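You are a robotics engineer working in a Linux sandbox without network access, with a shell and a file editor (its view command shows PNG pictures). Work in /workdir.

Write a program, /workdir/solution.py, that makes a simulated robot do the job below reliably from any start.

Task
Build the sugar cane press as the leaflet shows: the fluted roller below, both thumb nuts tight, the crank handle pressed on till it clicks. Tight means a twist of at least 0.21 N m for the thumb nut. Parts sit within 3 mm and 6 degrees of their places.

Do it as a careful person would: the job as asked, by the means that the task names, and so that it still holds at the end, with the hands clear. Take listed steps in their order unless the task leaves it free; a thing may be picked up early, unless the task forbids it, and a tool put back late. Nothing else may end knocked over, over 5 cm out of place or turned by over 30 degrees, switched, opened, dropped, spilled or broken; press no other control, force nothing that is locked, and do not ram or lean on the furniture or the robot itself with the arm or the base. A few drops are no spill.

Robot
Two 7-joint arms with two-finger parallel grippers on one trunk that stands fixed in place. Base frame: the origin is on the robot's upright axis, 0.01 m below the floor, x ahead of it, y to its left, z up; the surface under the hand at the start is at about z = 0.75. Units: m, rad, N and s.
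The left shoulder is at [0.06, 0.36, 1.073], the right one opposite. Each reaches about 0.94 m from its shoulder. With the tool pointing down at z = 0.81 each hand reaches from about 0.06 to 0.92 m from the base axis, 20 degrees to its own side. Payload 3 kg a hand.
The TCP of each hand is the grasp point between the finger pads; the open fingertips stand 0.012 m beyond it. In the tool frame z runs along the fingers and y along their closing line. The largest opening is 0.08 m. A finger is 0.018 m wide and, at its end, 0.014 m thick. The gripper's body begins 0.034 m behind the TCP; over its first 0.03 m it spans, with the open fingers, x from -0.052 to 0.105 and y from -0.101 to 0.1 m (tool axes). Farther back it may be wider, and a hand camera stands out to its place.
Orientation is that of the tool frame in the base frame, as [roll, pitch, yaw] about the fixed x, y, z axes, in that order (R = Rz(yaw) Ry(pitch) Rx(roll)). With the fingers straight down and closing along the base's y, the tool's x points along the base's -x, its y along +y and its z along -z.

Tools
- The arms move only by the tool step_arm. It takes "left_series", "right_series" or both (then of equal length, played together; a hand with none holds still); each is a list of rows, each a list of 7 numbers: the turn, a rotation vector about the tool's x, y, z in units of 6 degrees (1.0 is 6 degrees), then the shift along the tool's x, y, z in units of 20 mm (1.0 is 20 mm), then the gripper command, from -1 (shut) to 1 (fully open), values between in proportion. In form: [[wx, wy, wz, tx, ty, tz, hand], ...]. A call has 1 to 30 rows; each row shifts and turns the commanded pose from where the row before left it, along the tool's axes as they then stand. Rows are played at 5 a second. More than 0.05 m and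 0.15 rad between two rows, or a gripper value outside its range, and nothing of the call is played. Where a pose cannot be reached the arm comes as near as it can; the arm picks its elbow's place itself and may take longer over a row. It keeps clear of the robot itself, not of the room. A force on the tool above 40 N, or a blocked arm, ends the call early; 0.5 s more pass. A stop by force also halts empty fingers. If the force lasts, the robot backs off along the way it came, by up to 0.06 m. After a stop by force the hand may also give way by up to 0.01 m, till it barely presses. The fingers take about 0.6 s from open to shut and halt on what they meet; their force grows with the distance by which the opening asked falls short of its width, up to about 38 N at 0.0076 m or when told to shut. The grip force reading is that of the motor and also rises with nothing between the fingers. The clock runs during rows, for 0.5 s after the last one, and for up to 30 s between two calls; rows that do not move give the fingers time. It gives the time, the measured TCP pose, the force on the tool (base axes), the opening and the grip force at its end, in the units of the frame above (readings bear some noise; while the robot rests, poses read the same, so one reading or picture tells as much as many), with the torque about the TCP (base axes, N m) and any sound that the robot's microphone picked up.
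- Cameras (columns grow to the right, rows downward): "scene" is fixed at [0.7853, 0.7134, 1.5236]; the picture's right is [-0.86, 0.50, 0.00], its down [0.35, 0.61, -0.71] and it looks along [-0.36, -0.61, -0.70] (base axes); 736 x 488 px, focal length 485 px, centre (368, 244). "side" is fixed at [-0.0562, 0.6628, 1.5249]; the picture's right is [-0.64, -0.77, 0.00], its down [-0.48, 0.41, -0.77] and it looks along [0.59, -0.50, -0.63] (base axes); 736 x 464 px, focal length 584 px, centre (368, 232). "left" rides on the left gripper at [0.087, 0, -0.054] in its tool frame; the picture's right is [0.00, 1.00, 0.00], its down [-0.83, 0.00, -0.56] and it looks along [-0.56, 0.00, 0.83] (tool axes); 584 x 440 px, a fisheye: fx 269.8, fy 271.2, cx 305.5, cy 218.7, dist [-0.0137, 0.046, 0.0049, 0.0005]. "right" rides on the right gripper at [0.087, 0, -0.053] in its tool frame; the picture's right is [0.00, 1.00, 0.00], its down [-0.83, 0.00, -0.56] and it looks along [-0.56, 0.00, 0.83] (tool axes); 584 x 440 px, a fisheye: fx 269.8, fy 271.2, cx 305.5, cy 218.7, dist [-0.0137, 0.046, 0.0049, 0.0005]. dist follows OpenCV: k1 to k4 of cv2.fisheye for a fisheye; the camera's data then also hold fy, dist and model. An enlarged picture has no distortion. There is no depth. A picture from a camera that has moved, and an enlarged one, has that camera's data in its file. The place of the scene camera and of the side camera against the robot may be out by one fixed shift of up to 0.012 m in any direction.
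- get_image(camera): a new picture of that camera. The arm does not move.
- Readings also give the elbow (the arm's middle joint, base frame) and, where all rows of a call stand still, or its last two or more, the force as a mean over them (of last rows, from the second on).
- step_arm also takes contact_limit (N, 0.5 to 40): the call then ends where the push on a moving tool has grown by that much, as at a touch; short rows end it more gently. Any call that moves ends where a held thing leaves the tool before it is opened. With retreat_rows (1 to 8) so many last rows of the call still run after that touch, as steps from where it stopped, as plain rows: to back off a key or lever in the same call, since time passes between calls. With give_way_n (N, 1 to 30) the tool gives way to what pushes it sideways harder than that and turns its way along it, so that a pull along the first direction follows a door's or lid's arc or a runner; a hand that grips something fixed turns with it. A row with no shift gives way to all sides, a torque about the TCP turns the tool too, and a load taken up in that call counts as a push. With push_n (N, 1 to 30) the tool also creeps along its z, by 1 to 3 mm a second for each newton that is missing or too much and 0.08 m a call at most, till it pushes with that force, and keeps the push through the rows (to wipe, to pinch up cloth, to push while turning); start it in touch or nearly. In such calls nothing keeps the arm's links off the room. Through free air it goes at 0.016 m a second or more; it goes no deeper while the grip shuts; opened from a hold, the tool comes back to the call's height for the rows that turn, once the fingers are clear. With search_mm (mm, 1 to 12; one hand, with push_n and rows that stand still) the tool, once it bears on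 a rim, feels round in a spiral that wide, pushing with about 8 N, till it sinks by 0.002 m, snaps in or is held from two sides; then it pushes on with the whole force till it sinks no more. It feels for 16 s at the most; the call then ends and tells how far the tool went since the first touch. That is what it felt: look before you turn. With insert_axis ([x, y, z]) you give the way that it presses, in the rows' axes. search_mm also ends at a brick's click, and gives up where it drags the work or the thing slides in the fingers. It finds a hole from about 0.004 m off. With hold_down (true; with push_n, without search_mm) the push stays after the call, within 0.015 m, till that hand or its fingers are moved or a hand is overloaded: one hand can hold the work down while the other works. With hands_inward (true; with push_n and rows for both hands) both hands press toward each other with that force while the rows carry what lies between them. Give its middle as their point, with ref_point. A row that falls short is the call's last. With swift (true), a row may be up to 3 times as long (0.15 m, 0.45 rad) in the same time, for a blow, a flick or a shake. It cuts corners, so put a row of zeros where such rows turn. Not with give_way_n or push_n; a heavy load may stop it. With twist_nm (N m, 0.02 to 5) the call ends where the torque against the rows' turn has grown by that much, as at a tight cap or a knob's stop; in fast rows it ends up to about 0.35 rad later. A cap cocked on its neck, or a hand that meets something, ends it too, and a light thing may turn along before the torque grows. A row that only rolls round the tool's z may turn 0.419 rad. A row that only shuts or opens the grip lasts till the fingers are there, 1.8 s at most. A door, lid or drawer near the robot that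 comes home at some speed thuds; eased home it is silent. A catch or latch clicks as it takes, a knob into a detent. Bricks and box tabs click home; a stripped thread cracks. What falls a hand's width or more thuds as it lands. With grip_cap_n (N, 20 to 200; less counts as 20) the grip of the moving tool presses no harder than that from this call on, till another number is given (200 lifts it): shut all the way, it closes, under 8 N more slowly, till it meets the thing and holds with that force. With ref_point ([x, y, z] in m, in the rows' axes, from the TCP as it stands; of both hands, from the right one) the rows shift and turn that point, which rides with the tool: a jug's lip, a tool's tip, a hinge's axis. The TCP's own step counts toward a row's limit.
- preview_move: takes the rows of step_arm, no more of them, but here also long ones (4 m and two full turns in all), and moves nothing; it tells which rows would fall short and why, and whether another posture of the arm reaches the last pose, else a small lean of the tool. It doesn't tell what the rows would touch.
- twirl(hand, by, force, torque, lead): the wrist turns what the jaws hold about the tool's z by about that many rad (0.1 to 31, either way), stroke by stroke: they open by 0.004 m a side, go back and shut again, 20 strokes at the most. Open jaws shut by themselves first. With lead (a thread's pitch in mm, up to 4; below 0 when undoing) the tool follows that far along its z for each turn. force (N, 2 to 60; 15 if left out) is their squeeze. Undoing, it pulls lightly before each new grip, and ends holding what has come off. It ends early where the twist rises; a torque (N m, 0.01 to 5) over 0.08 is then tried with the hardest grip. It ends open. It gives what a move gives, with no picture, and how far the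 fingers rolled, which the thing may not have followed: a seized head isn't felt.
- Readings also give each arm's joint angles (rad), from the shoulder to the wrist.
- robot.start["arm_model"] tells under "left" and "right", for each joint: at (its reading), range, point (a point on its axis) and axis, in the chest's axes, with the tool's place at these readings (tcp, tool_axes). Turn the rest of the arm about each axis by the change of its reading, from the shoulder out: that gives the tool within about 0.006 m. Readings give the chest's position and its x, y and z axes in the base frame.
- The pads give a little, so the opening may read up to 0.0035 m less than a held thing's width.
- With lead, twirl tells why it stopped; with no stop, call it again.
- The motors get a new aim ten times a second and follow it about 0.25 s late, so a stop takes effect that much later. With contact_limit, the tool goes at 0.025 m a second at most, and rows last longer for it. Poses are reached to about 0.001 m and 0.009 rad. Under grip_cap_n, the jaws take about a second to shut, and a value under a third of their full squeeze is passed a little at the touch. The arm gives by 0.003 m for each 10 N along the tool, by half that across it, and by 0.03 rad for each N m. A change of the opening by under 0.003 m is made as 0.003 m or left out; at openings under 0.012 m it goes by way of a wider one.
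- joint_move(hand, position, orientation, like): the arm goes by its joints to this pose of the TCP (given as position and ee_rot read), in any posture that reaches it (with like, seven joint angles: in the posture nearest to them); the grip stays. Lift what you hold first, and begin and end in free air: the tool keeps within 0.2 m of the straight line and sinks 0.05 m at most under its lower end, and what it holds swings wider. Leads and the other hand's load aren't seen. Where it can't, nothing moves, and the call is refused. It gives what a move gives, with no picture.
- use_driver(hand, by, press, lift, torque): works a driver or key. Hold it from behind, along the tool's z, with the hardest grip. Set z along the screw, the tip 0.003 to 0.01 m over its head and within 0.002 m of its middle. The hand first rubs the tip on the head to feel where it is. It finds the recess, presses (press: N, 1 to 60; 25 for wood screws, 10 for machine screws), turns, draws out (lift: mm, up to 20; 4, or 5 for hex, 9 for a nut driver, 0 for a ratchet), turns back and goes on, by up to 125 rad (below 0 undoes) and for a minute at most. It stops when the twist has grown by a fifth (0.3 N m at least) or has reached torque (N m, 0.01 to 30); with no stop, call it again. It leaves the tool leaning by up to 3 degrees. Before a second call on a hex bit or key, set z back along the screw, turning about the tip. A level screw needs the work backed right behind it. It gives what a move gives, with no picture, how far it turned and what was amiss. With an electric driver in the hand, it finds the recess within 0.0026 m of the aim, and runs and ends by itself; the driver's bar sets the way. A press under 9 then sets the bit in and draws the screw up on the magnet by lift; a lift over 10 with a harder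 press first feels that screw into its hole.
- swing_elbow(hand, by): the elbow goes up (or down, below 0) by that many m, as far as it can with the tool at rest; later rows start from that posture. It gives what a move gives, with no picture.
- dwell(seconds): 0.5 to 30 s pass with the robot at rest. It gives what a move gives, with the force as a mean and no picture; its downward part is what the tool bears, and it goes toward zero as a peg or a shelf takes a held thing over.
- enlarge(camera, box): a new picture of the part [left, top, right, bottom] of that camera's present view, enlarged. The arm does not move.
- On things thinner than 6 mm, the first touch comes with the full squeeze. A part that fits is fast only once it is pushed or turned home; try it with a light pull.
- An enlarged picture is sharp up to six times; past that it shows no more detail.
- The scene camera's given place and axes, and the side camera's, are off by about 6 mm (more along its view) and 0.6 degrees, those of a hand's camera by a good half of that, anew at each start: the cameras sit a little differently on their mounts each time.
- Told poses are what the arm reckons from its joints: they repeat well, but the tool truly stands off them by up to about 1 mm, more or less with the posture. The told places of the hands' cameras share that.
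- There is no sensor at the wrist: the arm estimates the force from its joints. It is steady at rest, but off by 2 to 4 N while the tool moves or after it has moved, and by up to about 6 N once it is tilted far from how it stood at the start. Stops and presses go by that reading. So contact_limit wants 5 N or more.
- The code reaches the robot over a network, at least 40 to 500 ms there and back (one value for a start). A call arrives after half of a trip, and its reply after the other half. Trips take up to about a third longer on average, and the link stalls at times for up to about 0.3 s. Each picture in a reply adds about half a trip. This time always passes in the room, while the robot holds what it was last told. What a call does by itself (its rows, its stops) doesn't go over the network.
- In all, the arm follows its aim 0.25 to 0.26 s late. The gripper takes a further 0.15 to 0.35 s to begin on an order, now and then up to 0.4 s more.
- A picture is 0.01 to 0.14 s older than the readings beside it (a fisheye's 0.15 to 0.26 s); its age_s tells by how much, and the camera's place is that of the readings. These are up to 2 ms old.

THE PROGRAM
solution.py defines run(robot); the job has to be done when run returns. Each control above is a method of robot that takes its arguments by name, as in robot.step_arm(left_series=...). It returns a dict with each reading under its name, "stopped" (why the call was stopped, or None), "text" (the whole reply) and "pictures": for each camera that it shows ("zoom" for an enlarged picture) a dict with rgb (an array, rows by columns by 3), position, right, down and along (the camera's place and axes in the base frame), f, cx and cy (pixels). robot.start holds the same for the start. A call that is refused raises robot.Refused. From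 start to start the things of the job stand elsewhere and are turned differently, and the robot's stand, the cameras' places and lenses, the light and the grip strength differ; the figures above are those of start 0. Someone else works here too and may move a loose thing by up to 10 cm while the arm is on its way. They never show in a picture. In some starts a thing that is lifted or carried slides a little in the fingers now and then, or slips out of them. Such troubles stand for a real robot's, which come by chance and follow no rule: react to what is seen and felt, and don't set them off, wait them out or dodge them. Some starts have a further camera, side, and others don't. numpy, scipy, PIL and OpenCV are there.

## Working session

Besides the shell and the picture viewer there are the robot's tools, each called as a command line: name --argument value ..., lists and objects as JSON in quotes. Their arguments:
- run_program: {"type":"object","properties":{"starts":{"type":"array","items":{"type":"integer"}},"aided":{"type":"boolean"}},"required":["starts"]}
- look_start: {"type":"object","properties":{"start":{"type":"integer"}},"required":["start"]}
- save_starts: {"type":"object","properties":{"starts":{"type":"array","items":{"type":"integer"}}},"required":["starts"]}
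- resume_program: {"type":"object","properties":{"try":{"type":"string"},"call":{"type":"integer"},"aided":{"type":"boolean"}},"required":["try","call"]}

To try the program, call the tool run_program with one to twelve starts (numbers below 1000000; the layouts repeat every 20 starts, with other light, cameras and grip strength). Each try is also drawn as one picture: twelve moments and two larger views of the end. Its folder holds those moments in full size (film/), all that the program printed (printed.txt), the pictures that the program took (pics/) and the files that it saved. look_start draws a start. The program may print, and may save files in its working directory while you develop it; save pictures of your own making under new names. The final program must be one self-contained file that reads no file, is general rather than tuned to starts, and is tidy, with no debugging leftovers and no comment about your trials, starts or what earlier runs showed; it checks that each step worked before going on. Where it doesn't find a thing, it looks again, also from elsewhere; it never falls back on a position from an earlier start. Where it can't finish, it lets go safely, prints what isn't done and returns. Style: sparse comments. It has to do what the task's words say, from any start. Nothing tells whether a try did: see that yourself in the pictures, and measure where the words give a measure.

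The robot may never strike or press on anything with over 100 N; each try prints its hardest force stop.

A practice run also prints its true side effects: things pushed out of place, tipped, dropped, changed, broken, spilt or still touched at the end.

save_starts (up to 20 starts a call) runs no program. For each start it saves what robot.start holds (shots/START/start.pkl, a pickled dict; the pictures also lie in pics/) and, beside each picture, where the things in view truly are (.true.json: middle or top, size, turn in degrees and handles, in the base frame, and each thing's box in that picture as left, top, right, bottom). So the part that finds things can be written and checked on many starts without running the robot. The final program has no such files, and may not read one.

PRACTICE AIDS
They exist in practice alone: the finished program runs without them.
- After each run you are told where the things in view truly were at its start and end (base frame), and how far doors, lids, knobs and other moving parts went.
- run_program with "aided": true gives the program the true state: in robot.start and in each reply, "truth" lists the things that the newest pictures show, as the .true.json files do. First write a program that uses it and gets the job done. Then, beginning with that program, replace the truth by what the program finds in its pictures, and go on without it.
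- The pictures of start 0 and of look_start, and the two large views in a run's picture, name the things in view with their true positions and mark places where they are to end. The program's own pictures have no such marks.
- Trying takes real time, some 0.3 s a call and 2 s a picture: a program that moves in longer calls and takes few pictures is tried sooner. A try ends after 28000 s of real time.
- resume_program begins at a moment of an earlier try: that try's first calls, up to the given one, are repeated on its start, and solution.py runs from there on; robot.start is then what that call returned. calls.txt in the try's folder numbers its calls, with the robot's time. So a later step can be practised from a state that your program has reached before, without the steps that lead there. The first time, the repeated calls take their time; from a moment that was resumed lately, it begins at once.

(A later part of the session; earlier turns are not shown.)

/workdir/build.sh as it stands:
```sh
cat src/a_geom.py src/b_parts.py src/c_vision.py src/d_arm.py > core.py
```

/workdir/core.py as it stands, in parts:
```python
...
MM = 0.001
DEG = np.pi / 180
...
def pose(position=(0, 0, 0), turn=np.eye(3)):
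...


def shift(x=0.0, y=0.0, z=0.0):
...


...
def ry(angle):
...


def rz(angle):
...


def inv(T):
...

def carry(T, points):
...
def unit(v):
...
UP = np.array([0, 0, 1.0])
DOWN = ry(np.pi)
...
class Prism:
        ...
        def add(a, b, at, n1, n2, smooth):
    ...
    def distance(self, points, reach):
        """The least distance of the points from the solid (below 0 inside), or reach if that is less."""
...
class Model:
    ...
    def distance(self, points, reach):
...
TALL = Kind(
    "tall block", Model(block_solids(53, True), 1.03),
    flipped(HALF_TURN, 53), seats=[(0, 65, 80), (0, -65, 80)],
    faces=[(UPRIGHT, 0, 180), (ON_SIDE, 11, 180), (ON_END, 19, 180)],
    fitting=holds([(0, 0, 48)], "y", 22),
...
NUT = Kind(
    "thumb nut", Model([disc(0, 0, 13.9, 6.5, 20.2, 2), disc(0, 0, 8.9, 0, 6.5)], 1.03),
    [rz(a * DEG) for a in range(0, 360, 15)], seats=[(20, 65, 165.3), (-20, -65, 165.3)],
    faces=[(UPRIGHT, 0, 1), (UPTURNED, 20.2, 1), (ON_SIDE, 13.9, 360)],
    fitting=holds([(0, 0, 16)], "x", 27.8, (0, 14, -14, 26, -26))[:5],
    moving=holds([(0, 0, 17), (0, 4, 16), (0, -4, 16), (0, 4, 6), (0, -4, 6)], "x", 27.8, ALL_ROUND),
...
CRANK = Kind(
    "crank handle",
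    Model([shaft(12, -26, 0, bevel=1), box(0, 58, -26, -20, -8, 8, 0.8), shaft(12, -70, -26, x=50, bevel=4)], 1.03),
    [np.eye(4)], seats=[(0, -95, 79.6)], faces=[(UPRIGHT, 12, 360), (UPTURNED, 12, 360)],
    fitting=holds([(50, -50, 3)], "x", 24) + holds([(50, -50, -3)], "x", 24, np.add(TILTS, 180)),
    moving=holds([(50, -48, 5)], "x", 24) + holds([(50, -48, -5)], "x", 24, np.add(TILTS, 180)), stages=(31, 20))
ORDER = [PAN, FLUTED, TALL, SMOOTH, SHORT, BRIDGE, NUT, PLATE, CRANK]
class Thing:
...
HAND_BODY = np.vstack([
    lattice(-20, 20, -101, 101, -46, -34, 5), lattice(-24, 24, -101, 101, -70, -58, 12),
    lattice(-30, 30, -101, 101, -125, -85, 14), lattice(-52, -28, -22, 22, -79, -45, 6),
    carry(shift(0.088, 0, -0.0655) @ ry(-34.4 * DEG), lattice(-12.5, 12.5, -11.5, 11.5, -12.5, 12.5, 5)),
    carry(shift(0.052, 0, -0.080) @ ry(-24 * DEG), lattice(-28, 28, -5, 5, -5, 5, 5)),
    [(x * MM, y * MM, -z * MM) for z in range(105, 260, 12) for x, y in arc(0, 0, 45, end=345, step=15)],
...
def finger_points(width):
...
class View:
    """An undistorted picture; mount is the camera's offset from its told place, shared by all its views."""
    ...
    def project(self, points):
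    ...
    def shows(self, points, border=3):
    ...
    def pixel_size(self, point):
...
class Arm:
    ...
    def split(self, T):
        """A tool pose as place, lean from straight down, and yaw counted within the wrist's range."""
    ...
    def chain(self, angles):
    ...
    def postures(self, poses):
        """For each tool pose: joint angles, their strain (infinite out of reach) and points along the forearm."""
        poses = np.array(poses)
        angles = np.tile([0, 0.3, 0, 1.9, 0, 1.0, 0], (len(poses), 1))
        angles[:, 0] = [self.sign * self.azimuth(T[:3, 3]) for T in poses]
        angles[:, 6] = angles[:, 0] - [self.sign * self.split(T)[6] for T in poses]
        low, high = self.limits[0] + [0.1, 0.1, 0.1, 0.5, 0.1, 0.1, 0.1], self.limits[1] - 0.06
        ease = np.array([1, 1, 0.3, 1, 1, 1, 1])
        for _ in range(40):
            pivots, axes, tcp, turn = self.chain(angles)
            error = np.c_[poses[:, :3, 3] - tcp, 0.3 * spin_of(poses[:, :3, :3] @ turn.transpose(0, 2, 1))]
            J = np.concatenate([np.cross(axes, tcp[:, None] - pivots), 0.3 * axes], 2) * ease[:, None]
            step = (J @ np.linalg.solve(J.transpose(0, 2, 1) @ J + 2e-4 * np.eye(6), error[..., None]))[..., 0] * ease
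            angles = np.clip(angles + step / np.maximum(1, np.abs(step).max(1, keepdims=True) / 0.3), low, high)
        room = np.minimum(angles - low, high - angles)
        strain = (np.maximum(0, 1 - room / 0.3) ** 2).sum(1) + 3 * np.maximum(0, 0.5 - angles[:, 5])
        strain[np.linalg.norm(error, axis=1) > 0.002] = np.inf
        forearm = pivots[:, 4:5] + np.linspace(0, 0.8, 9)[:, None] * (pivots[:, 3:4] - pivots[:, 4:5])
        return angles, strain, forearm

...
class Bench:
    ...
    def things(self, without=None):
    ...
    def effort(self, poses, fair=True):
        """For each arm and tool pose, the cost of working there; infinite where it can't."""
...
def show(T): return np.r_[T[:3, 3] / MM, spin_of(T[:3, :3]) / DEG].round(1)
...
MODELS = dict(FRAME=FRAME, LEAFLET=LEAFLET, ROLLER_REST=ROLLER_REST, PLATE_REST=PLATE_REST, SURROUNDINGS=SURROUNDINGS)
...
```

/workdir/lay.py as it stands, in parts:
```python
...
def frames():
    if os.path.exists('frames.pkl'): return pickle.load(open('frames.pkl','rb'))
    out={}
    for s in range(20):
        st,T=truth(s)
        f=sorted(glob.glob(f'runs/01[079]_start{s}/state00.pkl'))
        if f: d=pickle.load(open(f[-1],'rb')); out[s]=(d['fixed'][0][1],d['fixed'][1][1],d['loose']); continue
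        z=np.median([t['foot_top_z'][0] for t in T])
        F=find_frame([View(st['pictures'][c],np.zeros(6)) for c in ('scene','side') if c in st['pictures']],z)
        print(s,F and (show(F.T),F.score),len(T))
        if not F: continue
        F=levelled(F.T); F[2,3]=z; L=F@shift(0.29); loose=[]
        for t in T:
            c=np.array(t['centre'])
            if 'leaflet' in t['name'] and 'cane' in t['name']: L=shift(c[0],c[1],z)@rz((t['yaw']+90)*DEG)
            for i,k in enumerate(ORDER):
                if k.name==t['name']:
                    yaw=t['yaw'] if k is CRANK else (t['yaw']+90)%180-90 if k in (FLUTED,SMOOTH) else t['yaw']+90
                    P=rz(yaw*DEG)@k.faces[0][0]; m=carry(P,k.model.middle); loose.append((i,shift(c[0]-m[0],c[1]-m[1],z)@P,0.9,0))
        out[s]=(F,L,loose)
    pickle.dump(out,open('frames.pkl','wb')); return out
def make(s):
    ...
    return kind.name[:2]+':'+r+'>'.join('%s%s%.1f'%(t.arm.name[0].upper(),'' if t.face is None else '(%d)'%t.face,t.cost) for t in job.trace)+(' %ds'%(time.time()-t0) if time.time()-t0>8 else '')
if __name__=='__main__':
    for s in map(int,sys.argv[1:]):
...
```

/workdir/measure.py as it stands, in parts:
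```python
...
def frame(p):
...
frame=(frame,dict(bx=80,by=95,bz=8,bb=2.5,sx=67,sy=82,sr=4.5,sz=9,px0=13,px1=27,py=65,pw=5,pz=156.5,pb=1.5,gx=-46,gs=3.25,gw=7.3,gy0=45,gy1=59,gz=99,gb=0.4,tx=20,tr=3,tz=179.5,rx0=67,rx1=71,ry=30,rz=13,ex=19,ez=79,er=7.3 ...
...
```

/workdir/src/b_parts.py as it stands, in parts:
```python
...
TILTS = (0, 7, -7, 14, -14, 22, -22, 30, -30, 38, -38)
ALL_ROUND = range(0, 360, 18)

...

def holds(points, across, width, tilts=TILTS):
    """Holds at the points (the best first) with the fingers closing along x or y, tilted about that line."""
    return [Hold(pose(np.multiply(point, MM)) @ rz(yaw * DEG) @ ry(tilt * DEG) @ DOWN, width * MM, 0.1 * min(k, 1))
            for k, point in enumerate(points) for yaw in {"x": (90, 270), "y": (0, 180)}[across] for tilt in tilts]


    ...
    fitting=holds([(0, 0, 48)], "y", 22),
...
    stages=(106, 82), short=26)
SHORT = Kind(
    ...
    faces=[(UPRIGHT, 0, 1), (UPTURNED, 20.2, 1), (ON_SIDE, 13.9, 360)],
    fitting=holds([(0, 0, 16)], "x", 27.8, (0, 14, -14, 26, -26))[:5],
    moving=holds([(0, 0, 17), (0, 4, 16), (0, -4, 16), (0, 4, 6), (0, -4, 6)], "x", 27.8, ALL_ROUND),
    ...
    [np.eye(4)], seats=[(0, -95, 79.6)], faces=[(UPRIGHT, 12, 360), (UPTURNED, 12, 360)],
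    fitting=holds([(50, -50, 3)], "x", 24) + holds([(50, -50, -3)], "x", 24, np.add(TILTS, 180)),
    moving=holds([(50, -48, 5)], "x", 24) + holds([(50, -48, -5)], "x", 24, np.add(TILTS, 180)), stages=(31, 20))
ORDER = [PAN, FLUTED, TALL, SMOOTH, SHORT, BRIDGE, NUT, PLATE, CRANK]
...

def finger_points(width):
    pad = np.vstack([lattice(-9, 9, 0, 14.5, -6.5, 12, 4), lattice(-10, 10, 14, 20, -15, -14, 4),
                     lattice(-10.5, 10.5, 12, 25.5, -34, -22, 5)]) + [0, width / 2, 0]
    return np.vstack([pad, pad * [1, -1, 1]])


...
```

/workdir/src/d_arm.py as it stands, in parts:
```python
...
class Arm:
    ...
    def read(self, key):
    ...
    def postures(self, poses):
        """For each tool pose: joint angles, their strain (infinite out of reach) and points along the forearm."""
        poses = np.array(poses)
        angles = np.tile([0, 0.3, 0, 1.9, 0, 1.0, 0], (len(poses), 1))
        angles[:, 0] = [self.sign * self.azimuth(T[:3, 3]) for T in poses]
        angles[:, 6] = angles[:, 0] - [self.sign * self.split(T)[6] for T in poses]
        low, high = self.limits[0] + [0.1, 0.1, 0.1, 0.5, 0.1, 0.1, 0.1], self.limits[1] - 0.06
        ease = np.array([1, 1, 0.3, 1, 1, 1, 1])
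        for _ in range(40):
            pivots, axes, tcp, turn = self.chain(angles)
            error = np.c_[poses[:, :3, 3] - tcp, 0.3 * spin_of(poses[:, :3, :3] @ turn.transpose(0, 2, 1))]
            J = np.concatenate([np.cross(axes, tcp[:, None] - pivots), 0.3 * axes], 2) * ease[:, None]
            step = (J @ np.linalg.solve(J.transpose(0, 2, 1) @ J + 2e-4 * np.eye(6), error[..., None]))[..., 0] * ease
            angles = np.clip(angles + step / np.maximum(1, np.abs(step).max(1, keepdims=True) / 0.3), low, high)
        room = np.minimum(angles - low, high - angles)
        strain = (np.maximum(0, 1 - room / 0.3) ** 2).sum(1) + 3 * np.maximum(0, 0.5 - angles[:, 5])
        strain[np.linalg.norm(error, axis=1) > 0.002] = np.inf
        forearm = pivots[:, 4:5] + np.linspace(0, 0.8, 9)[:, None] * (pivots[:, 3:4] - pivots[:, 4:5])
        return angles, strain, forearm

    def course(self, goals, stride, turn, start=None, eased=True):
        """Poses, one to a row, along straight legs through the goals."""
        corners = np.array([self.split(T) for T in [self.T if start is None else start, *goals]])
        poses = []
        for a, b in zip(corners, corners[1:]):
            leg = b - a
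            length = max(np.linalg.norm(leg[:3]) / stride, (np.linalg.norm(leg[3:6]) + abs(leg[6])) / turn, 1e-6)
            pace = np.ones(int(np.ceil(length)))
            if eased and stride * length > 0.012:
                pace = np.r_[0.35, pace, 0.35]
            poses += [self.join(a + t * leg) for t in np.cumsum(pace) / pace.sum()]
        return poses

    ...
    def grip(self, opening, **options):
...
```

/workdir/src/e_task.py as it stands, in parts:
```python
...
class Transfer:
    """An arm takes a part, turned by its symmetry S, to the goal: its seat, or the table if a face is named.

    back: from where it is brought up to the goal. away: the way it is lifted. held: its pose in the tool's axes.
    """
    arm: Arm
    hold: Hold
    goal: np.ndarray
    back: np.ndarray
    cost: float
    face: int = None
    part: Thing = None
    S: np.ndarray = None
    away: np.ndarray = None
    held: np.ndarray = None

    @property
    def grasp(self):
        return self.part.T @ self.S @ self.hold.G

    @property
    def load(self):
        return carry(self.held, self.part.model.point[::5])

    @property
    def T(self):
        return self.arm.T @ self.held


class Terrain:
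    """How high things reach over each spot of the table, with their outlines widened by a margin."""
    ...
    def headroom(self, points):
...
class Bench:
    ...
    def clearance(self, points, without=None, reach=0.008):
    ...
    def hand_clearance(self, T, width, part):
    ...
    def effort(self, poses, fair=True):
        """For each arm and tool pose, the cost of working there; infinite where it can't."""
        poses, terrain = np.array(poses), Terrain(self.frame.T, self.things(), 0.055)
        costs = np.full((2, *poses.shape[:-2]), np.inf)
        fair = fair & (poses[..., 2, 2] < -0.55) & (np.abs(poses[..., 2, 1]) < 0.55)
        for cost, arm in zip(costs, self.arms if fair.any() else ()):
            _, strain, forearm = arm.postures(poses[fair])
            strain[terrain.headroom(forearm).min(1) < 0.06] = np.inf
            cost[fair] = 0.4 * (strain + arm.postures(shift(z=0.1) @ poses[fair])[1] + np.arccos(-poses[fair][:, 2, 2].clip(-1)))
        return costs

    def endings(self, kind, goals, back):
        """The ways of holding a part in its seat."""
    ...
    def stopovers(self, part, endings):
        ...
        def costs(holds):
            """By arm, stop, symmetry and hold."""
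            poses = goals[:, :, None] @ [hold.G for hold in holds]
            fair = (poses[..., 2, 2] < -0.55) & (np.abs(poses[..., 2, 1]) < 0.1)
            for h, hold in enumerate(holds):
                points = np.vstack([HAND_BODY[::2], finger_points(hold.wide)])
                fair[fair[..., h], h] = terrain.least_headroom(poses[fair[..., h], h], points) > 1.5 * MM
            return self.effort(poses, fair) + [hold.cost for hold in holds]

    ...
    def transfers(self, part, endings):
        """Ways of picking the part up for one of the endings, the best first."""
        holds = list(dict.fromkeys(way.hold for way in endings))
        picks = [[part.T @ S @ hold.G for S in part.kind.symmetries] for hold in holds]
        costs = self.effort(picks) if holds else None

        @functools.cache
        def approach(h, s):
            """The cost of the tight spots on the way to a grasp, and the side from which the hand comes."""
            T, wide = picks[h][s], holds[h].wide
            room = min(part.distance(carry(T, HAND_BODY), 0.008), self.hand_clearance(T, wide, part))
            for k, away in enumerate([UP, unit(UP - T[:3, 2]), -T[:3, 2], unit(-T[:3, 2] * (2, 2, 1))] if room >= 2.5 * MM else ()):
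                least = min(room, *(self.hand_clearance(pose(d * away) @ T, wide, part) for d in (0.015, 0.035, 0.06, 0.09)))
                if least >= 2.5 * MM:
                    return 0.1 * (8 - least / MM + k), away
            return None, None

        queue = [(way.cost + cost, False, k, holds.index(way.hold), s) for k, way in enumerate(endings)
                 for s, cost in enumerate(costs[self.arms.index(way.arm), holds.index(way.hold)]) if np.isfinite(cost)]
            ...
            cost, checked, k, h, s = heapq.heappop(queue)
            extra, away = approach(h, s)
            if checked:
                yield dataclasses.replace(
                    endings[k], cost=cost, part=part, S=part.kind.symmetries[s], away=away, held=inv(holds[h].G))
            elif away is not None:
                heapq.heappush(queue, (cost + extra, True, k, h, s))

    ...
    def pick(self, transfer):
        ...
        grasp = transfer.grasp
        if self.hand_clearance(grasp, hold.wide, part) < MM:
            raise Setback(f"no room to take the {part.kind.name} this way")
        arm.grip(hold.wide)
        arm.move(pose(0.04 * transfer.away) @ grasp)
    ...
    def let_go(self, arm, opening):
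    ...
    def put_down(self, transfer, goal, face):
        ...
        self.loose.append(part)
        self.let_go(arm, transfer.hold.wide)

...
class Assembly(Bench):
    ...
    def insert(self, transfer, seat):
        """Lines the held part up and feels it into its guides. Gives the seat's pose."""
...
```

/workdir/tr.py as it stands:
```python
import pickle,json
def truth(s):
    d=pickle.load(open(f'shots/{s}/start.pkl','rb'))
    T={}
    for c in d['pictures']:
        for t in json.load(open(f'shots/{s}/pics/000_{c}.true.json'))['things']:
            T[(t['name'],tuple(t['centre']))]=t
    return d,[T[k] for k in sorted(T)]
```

```bash
cd /workdir && cat > why.py <<'EOF'
from lay import *
def prep(s,kind,near):
    job=make(s); F=job.frame.T
    part=min((p for p in job.loose if p.kind is kind),key=lambda p:np.linalg.norm(carry(inv(F),p.middle)[:2]-np.array(near)*MM))
    for k in ORDER[:ORDER.index(kind)]:
        job.loose=[p for p in job.loose if p.kind is not k]; job.built+=[Thing(k.model,F@seat,k) for seat in k.seats]
    return job,part
def why(job,part,n=8):
    rows=[]; kind=part.kind
    P=[(h,part.T@S@h.G) for h in kind.moving+kind.fitting for S in kind.symmetries]
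    P=[(h,T) for h,T in P if T[2,2]<-0.55 and abs(T[2,1])<0.55]
    E=job.effort([T for h,T in P]); names=lambda t:t.kind.name[:5] if t.kind else [k for k,m in MODELS.items() if m is t.model][0][:5]
    for (h,T),e in zip(P,E.T):
        pts=carry(T,np.vstack([HAND_BODY,finger_points(h.wide)]))
        d=min([(t.distance(pts,0.02),names(t)) for t in job.things(part)]+[(pts[:,2].min()-job.table+0.002,'table')])
        rows.append((round(d[0]/MM,1),d[1],e.round(1).tolist(),h.width,(job.arms[0].split(T)[3:]/DEG).round().tolist(),(h.G[:3,3]/MM).round().tolist()))
    rows.sort(key=lambda r:-r[0])
    for r in rows[:4]: print('  any',*r)
    for r in [r for r in rows if min(r[2])<99][:n]: print('  ok ',*r)
if __name__=='__main__':
  for a in ((8,NUT,(4,-112)),(16,TALL,(140,32)),(18,NUT,(156,-40)),(15,CRANK,(0,0))):
    job,part=prep(*a); print(a[0],show(part.T)); why(job,part,5)
EOF
python3 why.py
```

```text
8 [ 598.  -222.6  747.    -0.     0.     0.7]
  any 3.0 table [0.4, inf] 0.027800000000000002 [54.0, 1.0, 0.0, -89.0] [0.0, 0.0, 17.0]
  any 3.0 table [0.4, inf] 0.027800000000000002 [54.0, 1.0, 0.0, -89.0] [0.0, 0.0, 17.0]
  any 2.0 table [0.4, inf] 0.027800000000000002 [54.0, 1.0, 0.0, -89.0] [0.0, 4.0, 16.0]
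  any 2.0 table [0.4, inf] 0.027800000000000002 [52.0, 15.0, 0.0, -74.0] [0.0, 4.0, 16.0]
  ok  3.0 table [0.4, inf] 0.027800000000000002 [54.0, 1.0, 0.0, -89.0] [0.0, 0.0, 17.0]
  ok  3.0 table [0.4, inf] 0.027800000000000002 [54.0, 1.0, 0.0, -89.0] [0.0, 0.0, 17.0]
  ok  2.0 table [0.4, inf] 0.027800000000000002 [54.0, 1.0, 0.0, -89.0] [0.0, 4.0, 16.0]
  ok  2.0 table [0.4, inf] 0.027800000000000002 [52.0, 15.0, 0.0, -74.0] [0.0, 4.0, 16.0]
  ok  2.0 table [0.4, inf] 0.027800000000000002 [54.0, 1.0, 0.0, -89.0] [0.0, 4.0, 16.0]
16 [ 865.9 -123.9  736.8    0.    -0.    -4.8]
  any 20.0 FRAME [inf, inf] 0.022 [2.0, 18.0, 0.0, -5.0] [0.0, 0.0, 38.0]
  any 20.0 FRAME [inf, inf] 0.022 [-1.0, -18.0, -0.0, 175.0] [0.0, 0.0, 38.0]
  any 20.0 FRAME [inf, inf] 0.022 [-1.0, -18.0, -0.0, 175.0] [0.0, 0.0, 38.0]
  any 20.0 FRAME [inf, inf] 0.022 [2.0, 18.0, 0.0, -5.0] [0.0, 0.0, 38.0]
18 [ 666. -221.  750.    0.    0.   95.]
  any 7.0 table [inf, inf] 0.027800000000000002 [-0.0, -0.0, -0.0, -10.0] [0.0, 0.0, 17.0]
  any 7.0 table [inf, inf] 0.027800000000000002 [0.0, -0.0, 0.0, 5.0] [0.0, 0.0, 17.0]
  any 7.0 table [inf, inf] 0.027800000000000002 [0.0, -0.0, 0.0, 20.0] [0.0, 0.0, 17.0]
  any 7.0 table [inf, inf] 0.027800000000000002 [0.0, -0.0, 0.0, 5.0] [0.0, 0.0, 17.0]
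  ok  2.0 LEAFL [0.1, inf] 0.027800000000000002 [-1.0, 14.0, 0.0, 5.0] [0.0, 0.0, 16.0]
  ok  1.6 LEAFL [0.1, inf] 0.027800000000000002 [-2.0, 18.0, 0.0, 5.0] [0.0, 4.0, 16.0]
  ok  1.6 LEAFL [0.1, inf] 0.027800000000000002 [-2.0, 18.0, 0.0, 5.0] [0.0, -4.0, 16.0]
  ok  -0.7 LEAFL [0.1, inf] 0.027800000000000002 [2.0, 14.0, 0.0, -10.0] [0.0, 0.0, 16.0]
  ok  -0.9 LEAFL [0.1, inf] 0.027800000000000002 [-5.0, 13.0, 0.0, 20.0] [0.0, 0.0, 16.0]
15 [ 265.3 -337.4  747.     0.     0.     0.4]
  any 1.3 ROLLE [inf, 1.7] 0.024 [-30.0, -0.0, -0.0, 90.0] [50.0, -48.0, 5.0]
  any 1.3 ROLLE [inf, 0.8] 0.024 [-30.0, -0.0, -0.0, -90.0] [50.0, -48.0, 5.0]
  any 1.3 ROLLE [inf, 0.5] 0.024 [0.0, 0.0, 0.0, 90.0] [50.0, -50.0, 3.0]
  any 1.3 ROLLE [inf, 0.6] 0.024 [-7.0, -0.0, -0.0, 90.0] [50.0, -50.0, 3.0]
  ok  1.3 ROLLE [inf, 1.7] 0.024 [-30.0, -0.0, -0.0, 90.0] [50.0, -48.0, 5.0]
  ok  1.3 ROLLE [inf, 0.8] 0.024 [-30.0, -0.0, -0.0, -90.0] [50.0, -48.0, 5.0]
  ok  1.3 ROLLE [inf, 0.5] 0.024 [0.0, 0.0, 0.0, 90.0] [50.0, -50.0, 3.0]
  ok  1.3 ROLLE [inf, 0.6] 0.024 [-7.0, -0.0, -0.0, 90.0] [50.0, -50.0, 3.0]
  ok  1.3 ROLLE [inf, 0.9] 0.024 [-14.0, -0.0, -0.0, 90.0] [50.0, -50.0, 3.0]
```

```bash
cd /workdir && python3 - <<'EOF'
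s=open('src/e_task.py').read()
s=s.replace('''            strain[terrain.headroom(forearm).min(1) < 0.06] = np.inf
''','''            for k in np.flatnonzero(np.isfinite(strain) & (terrain.headroom(forearm).min(1) < 0.07)):
                room = self.clearance(forearm[k], reach=0.07)
                strain[k] += 100 * (0.07 - room) if room > 0.06 else np.inf
''').replace("Terrain(self.frame.T, self.things(), 0.055)","Terrain(self.frame.T, self.things(), 0.07)")
a=s.index('            """The cost of the tight spots'); b=s.index('        queue = [(way.cost + cost')
s=s[:a]+'''            """The cost of the tight spots on the way to a grasp, the side to come from, and the opening."""
            T = picks[h][s]
            for n, opening in enumerate((holds[h].wide, holds[h].loose)):
                room = min(part.distance(carry(T, HAND_BODY), 0.008), self.hand_clearance(T, opening, part))
                sides = [UP, unit(UP - T[:3, 2]), -T[:3, 2], unit(-T[:3, 2] * (2, 2, 1))] if room >= 2.5 * MM else []
                for k, away in enumerate(sides):
                    way = (self.hand_clearance(pose(d * away) @ T, opening, part) for d in (0.015, 0.035, 0.06, 0.09))
                    least = min(room, *way)
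                    if least >= 2.5 * MM:
                        return 0.1 * (8 - least / MM + k + 6 * n), away, opening
            return None, None, None

'''+s[b:]
s=s.replace("extra, away = approach(h, s)","extra, away, opening = approach(h, s)")
s=s.replace('''                yield dataclasses.replace(
                    endings[k], cost=cost, part=part, S=part.kind.symmetries[s], away=away, held=inv(holds[h].G))
''','''                yield dataclasses.replace(endings[k], cost=cost, part=part, S=part.kind.symmetries[s],
                                          away=away, opening=opening, held=inv(holds[h].G))
''')
s=s.replace("    away: np.ndarray = None\n","    away: np.ndarray = None\n    opening: float = None\n")
s=s.replace("self.hand_clearance(grasp, hold.wide, part)","self.hand_clearance(grasp, transfer.opening, part)").replace("arm.grip(hold.wide)","arm.grip(transfer.opening)").replace("self.let_go(arm, transfer.hold.wide)","self.let_go(arm, transfer.opening)")
s=s.replace("points) > 1.5 * MM","points) > 0.5 * MM")
open('src/e_task.py','w').write(s)
s=open('src/d_arm.py').read()
s=s.replace('''        forearm = pivots[:, 4:5] + np.linspace(0, 0.8, 9)[:, None] * (pivots[:, 3:4] - pivots[:, 4:5])
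        return angles, strain, forearm''','''        forearm = pivots[:, 5:6] + np.linspace(0, 0.8, 9)[:, None] * (pivots[:, 3:4] - pivots[:, 5:6])
        wrist = pivots[:, 5:6] + np.array([[-0.06], [-0.03], [0.03], [0.06]]) * axes[:, 5:6]
        return angles, strain, np.concatenate([forearm, wrist], 1)''')
open('src/d_arm.py','w').write(s)
s=open('src/b_parts.py').read()
s=s.replace("ALL_ROUND = range(0, 360, 18)","ALL_ROUND = (*range(0, 360, 18), 45, 135, 225, 315)")
s=s.replace("(0, 14, -14, 26, -26))[:5]","TILTS[:7])[:7]")
s=s.replace('''np.add(TILTS, 180)), stages=(31, 20))''','''np.add(TILTS, 180))
    + holds([(50, -45, 5), (50, -45, -5)], "y", 50, ALL_ROUND), stages=(31, 20))''')
open('src/b_parts.py','w').write(s)
EOF
python3 mk.py 12; python3 - <<'EOF'
import sys; sys.path.insert(0,'/workdir')
from lay import *
job=make(0); a=job.arms[0]; print(carry(inv(a.rest_tool),a.pivots)/MM)
EOF
(OMP_NUM_THREADS=1 python3 lay.py 8 15 > o1.txt 2>&1 & OMP_NUM_THREADS=1 python3 lay.py 16 18 > o2.txt 2>&1; wait; cat o1.txt o2.txt)
```

```text
[[ 537.35 -206.12   98.  ]
 [ 537.35 -206.12   98.  ]
 [ 525.43 -202.49 -217.79]
 [ 448.46 -172.82 -214.55]
 [  82.09  -31.69 -206.95]
 [  82.09  -31.69 -206.95]
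 [  -0.04    0.04 -100.  ]]
8 ju:L0.5 fl:R0.3 ta:L0.3 ta:R0.3 sm:R0.0 sh:L0.4 sh:L0.8 to:R0.5 th:R0.8 th:R(0)3.4>R0.4 13s fe:L0.7 cr:R0.8
15 ju:L0.5 fl:R1.5 ta:L0.3 ta:L0.3 sm:R0.5 sh:L0.4 sh:L0.6 to:R0.1 th:R0.7 th:R1.1 fe:R0.7 cr:L1.2
16 ju:R0.9 fl:R0.2 ta:R0.3 ta:FAIL sm:R0.5 sh:R0.5 sh:R0.5 to:L(0)2.4>R0.0 th:R0.6 th:R0.8 fe:R0.7 cr:R0.5
18 ju:R0.7 fl:R0.6 ta:L0.3 ta:L0.5 sm:R0.2 sh:L0.4 sh:R0.6 to:R0.0 th:R0.6 th:R1.5 fe:R0.7 cr:R0.9
```

```bash
cd /workdir && cat > /tmp/y.py <<'EOF'
import sys; sys.path.insert(0,'/workdir')
from why import *
job,part=prep(16,TALL,(140,32)); a=job.arms[0]
for yaw in (0,180):
  for t in (0,9,18,27,36,45,54):
    T=part.T@shift(z=0.044)@ry(-t*DEG)@rz(yaw*DEG)@DOWN
    q,s,f=a.postures([T,shift(z=0.1)@T])
    print(yaw,t,s,q[0],q[1][3],round(job.clearance(f[0],reach=0.1)/MM),round(job.hand_clearance(T,0.038,part)/MM,1))
EOF
python3 /tmp/y.py
```

```text
0 0 [inf inf] [ 0.28  1.58 -0.    0.6   0.    1.42  0.37] 0.60472 18 8.0
0 9 [inf inf] [ 0.3   1.52 -0.01  0.6  -0.05  1.12  0.4 ] 0.60472 66 3.7
0 18 [0.04 0.  ] [ 0.31  1.28 -0.02  0.85 -0.15  0.73  0.49] 0.9734896758850843 46 -1.4
0 27 [0.09 0.  ] [ 0.32  1.2  -0.04  1.05 -0.31  0.47  0.64] 1.1741509897406817 30 -1.9
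0 36 [0.68 0.44] [ 0.34  1.18 -0.1   1.15 -0.55  0.27  0.91] 1.283554014109901 32 -3.9
0 45 [1.07 0.87] [ 0.39  1.2  -0.23  1.15 -0.91  0.14  1.33] 1.312707955195662 31 -3.5
0 54 [1.69 1.03] [ 0.45  1.23 -0.36  1.07 -1.42  0.11  1.93] 1.263922240627353 26 -6.8
180 0 [inf inf] [ 0.29  1.58 -0.    0.6   0.    1.42 -2.77] 0.60472 22 8.0
180 9 [inf inf] [ 0.3   1.52 -0.01  0.6  -0.05  1.12 -2.74] 0.60472 66 8.0
180 18 [0.04 0.  ] [ 0.31  1.28 -0.02  0.85 -0.15  0.73 -2.65] 0.9748422249660692 46 8.0
180 27 [0.09 0.  ] [ 0.32  1.2  -0.04  1.05 -0.31  0.47 -2.5 ] 1.1750241073468948 30 5.0
180 36 [0.68 0.44] [ 0.34  1.18 -0.1   1.15 -0.56  0.27 -2.23] 1.2841617949422872 32 -2.0
180 45 [1.07 0.87] [ 0.39  1.2  -0.23  1.15 -0.91  0.14 -1.81] 1.3130780413157028 31 -3.5
180 54 [1.17 1.03] [ 0.45  1.23 -0.36  1.07 -1.42  0.11 -1.21] 1.2641028973724988 26 -6.8
```

```bash
cd /workdir && cat > /tmp/y.py <<'EOF'
import sys; sys.path.insert(0,'/workdir')
from lay import *
tiles=[]
for s in range(20):
    job=make(s); st=job.arms[0].robot.start
    for c in ('scene','side'):
        if c not in st['pictures']: continue
        v=View(st['pictures'][c],np.zeros(6))
        for a in job.arms:
            p,ax,_,_=a.chain(a.read('joint angles')[None]); w=p[0,5]
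            if v.shows(w[None],30)[0] and np.linalg.norm(w-v.T[:3,3])>0.45:
                im=np.ascontiguousarray(st['pictures'][c]['rgb'][...,::-1]).copy()
                for t,col in ((0,(0,200,0)),(0.08,(0,0,255)),(-0.08,(255,0,0))):
                    q=w+t*ax[0,5]; cv2.circle(im,tuple(int(x) for x in v.project(q)),int(0.052/v.pixel_size(q)),col,1)
                u,vv=v.project(w).astype(int); r=int(0.2/v.pixel_size(w)); im=cv2.copyMakeBorder(im,r,r,r,r,0)[vv:vv+2*r,u:u+2*r]
                im=cv2.resize(im,(330,330)); cv2.putText(im,f'{s} {a.name}',(5,20),0,0.6,(255,255,0),2); tiles.append((a.name,im))
tiles=[im for n,im in tiles if n=='right'][:4]+[im for n,im in tiles if n=='left'][:4]; print(len(tiles)); tiles+=[tiles[0]*0]*8
cv2.imwrite('/tmp/a.png',np.vstack([np.hstack(tiles[:4]),np.hstack(tiles[4:8])]))
EOF
python3 /tmp/y.py
```

```text
8
```

View /tmp/a.png

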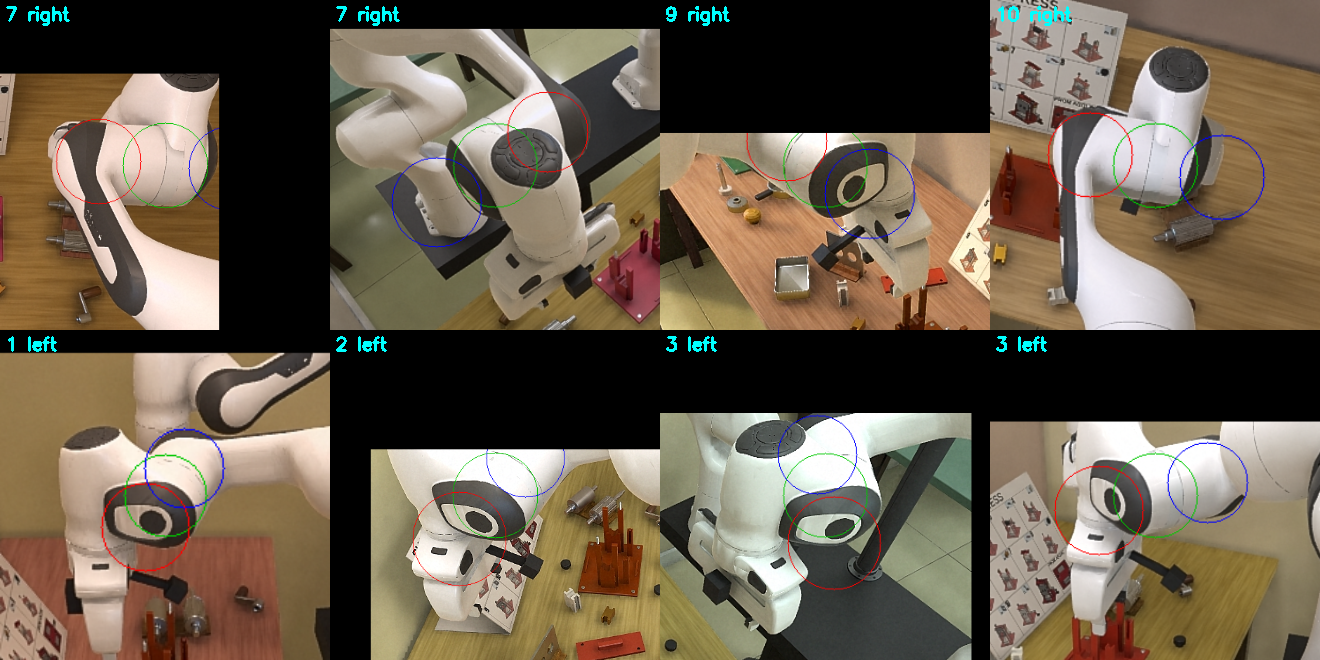

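```bash
cd /workdir && python3 - <<'EOF'
s=open('src/d_arm.py').read()
a=s.index('        forearm = pivots[:, 5:6] +'); b=s.index('    def course(self')
s=s[:a]+'''        forearm = np.stack([unit(pivots[:, 3] - pivots[:, 5]), self.sign * axes[:, 5]], 1)
        return angles, strain, pivots[:, 5:6] + FOREARM @ forearm

'''+s[b:]
s=s.replace("[0.1, 0.1, 0.1, 0.5, 0.1, 0.1, 0.1]","[0.1, 0.1, 0.1, 0.44, 0.1, 0.1, 0.1]")
open('src/d_arm.py','w').write(s)
s=open('src/b_parts.py').read()
s=s.replace('''

def finger_points''','''
# Middles of spheres that cover the wrist and forearm: toward the elbow, and along the wrist's axis.
FOREARM = np.array([(0, -8), (0, 22), (0, 52), (0, 82), (45, 82), (90, 76), (135, 66), (180, 45), (220, 10), (270, 0)]) * MM
FOREARM_RADIUS = 0.052


def finger_points''',1).replace("12))])\n\n# Middles","12))])\n\n# Middles")
s=s.replace('''moving=holds([(0, 0, 38), (8, 0, 35)], "y", 22, ALL_ROUND) + holds([(0, 0, 40), (0, 10, 32)], "x", 38, ALL_ROUND),''','''moving=holds([(0, 0, 38), (8, 0, 35)], "y", 22, ALL_ROUND) + holds([(0, 0, 40), (0, 10, 32)], "x", 38, ALL_ROUND)
    + holds([(0, 0, 54)], "y", 22, range(-40, 41, 4), 0.3) + holds([(0, 0, 54)], "x", 38, range(-40, 41, 4), 0.3),''')
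s=s.replace("def holds(points, across, width, tilts=TILTS):","def holds(points, across, width, tilts=TILTS, cost=0.0):").replace("width * MM, 0.1 * min(k, 1))","width * MM, cost + 0.1 * (k > 0))")
open('src/b_parts.py','w').write(s)
s=open('src/e_task.py').read()
s=s.replace('''                room = self.clearance(forearm[k], reach=0.07)
                strain[k] += 100 * (0.07 - room) if room > 0.06 else np.inf
''','''                room = self.clearance(forearm[k], reach=0.07)
                strain[k] += 150 * (0.07 - room) if room > FOREARM_RADIUS + 3 * MM else np.inf
''')
open('src/e_task.py','w').write(s)
EOF
python3 mk.py 12; (OMP_NUM_THREADS=1 python3 lay.py 0 1 2 3 4 5 6 7 8 9 > o1.txt 2>&1 & OMP_NUM_THREADS=1 python3 lay.py 10 11 12 13 14 15 16 17 18 19 > o2.txt 2>&1; wait; cat o1.txt o2.txt | grep -E "FAIL|\(|Error")
```

```text
2 ju:R0.7 fl:R0.5 ta:L0.4 ta:L(0)2.3>R0.3 8s sm:R0.1 sh:R0.4 sh:L0.6 to:R0.0 th:R0.8 th:R0.8 fe:R0.7 cr:L0.5
4 ju:R0.6 fl:R0.6 ta:L(0)2.5>L0.3 16s ta:L(0)2.6>R0.3 9s sm:R0.2 sh:L0.4 sh:L0.6 to:R0.0 th:R0.6 th:R0.8 fe:R0.7 cr:R0.8
5 ju:L0.6 fl:L0.2 ta:R0.4 ta:R0.3 sm:L0.1 sh:R0.4 sh:R(0)2.6>R0.4 8s to:R0.4 th:R0.6 th:R0.8 fe:L0.7 cr:L0.7
6 ju:R0.7 fl:L0.2 ta:L0.4 ta:L0.3 sm:L0.3 sh:R0.4 sh:R0.6 to:L0.0 th:R0.5 th:R0.8 fe:L0.7 cr:L(0)2.9>R0.4
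8 ju:L0.5 fl:R0.3 ta:L0.3 ta:R0.3 sm:R0.0 sh:L0.4 sh:L0.8 to:R0.5 th:R0.8 th:R(0)3.4>R0.4 12s fe:L0.7 cr:R0.8
11 ju:R0.8 fl:R0.7 ta:L0.3 ta:L0.4 sm:R0.2 sh:L0.4 sh:L(0)2.4>L0.4 to:R0.0 th:R0.8 th:R0.8 fe:R0.7 cr:R0.8
13 ju:R0.6 fl:R0.6 ta:L0.5 ta:R0.3 sm:R0.1 sh:L0.5 sh:R(0)2.4>R0.4 to:R0.0 th:R0.4 th:R0.8 fe:L0.7 cr:R0.9
16 ju:R0.8 fl:R0.2 ta:R0.3 ta:FAIL 8s sm:R0.4 sh:R0.5 sh:R0.5 to:L(0)2.4>R0.0 th:R0.6 th:R0.8 fe:R0.7 cr:R0.5
19 ju:R0.7 fl:R0.9 ta:L0.4 ta:R0.3 sm:R0.3 sh:R0.5 sh:L0.8 to:R(0)2.0>R0.0 th:R0.6 th:R1.2 fe:R0.7 cr:R1.0
```

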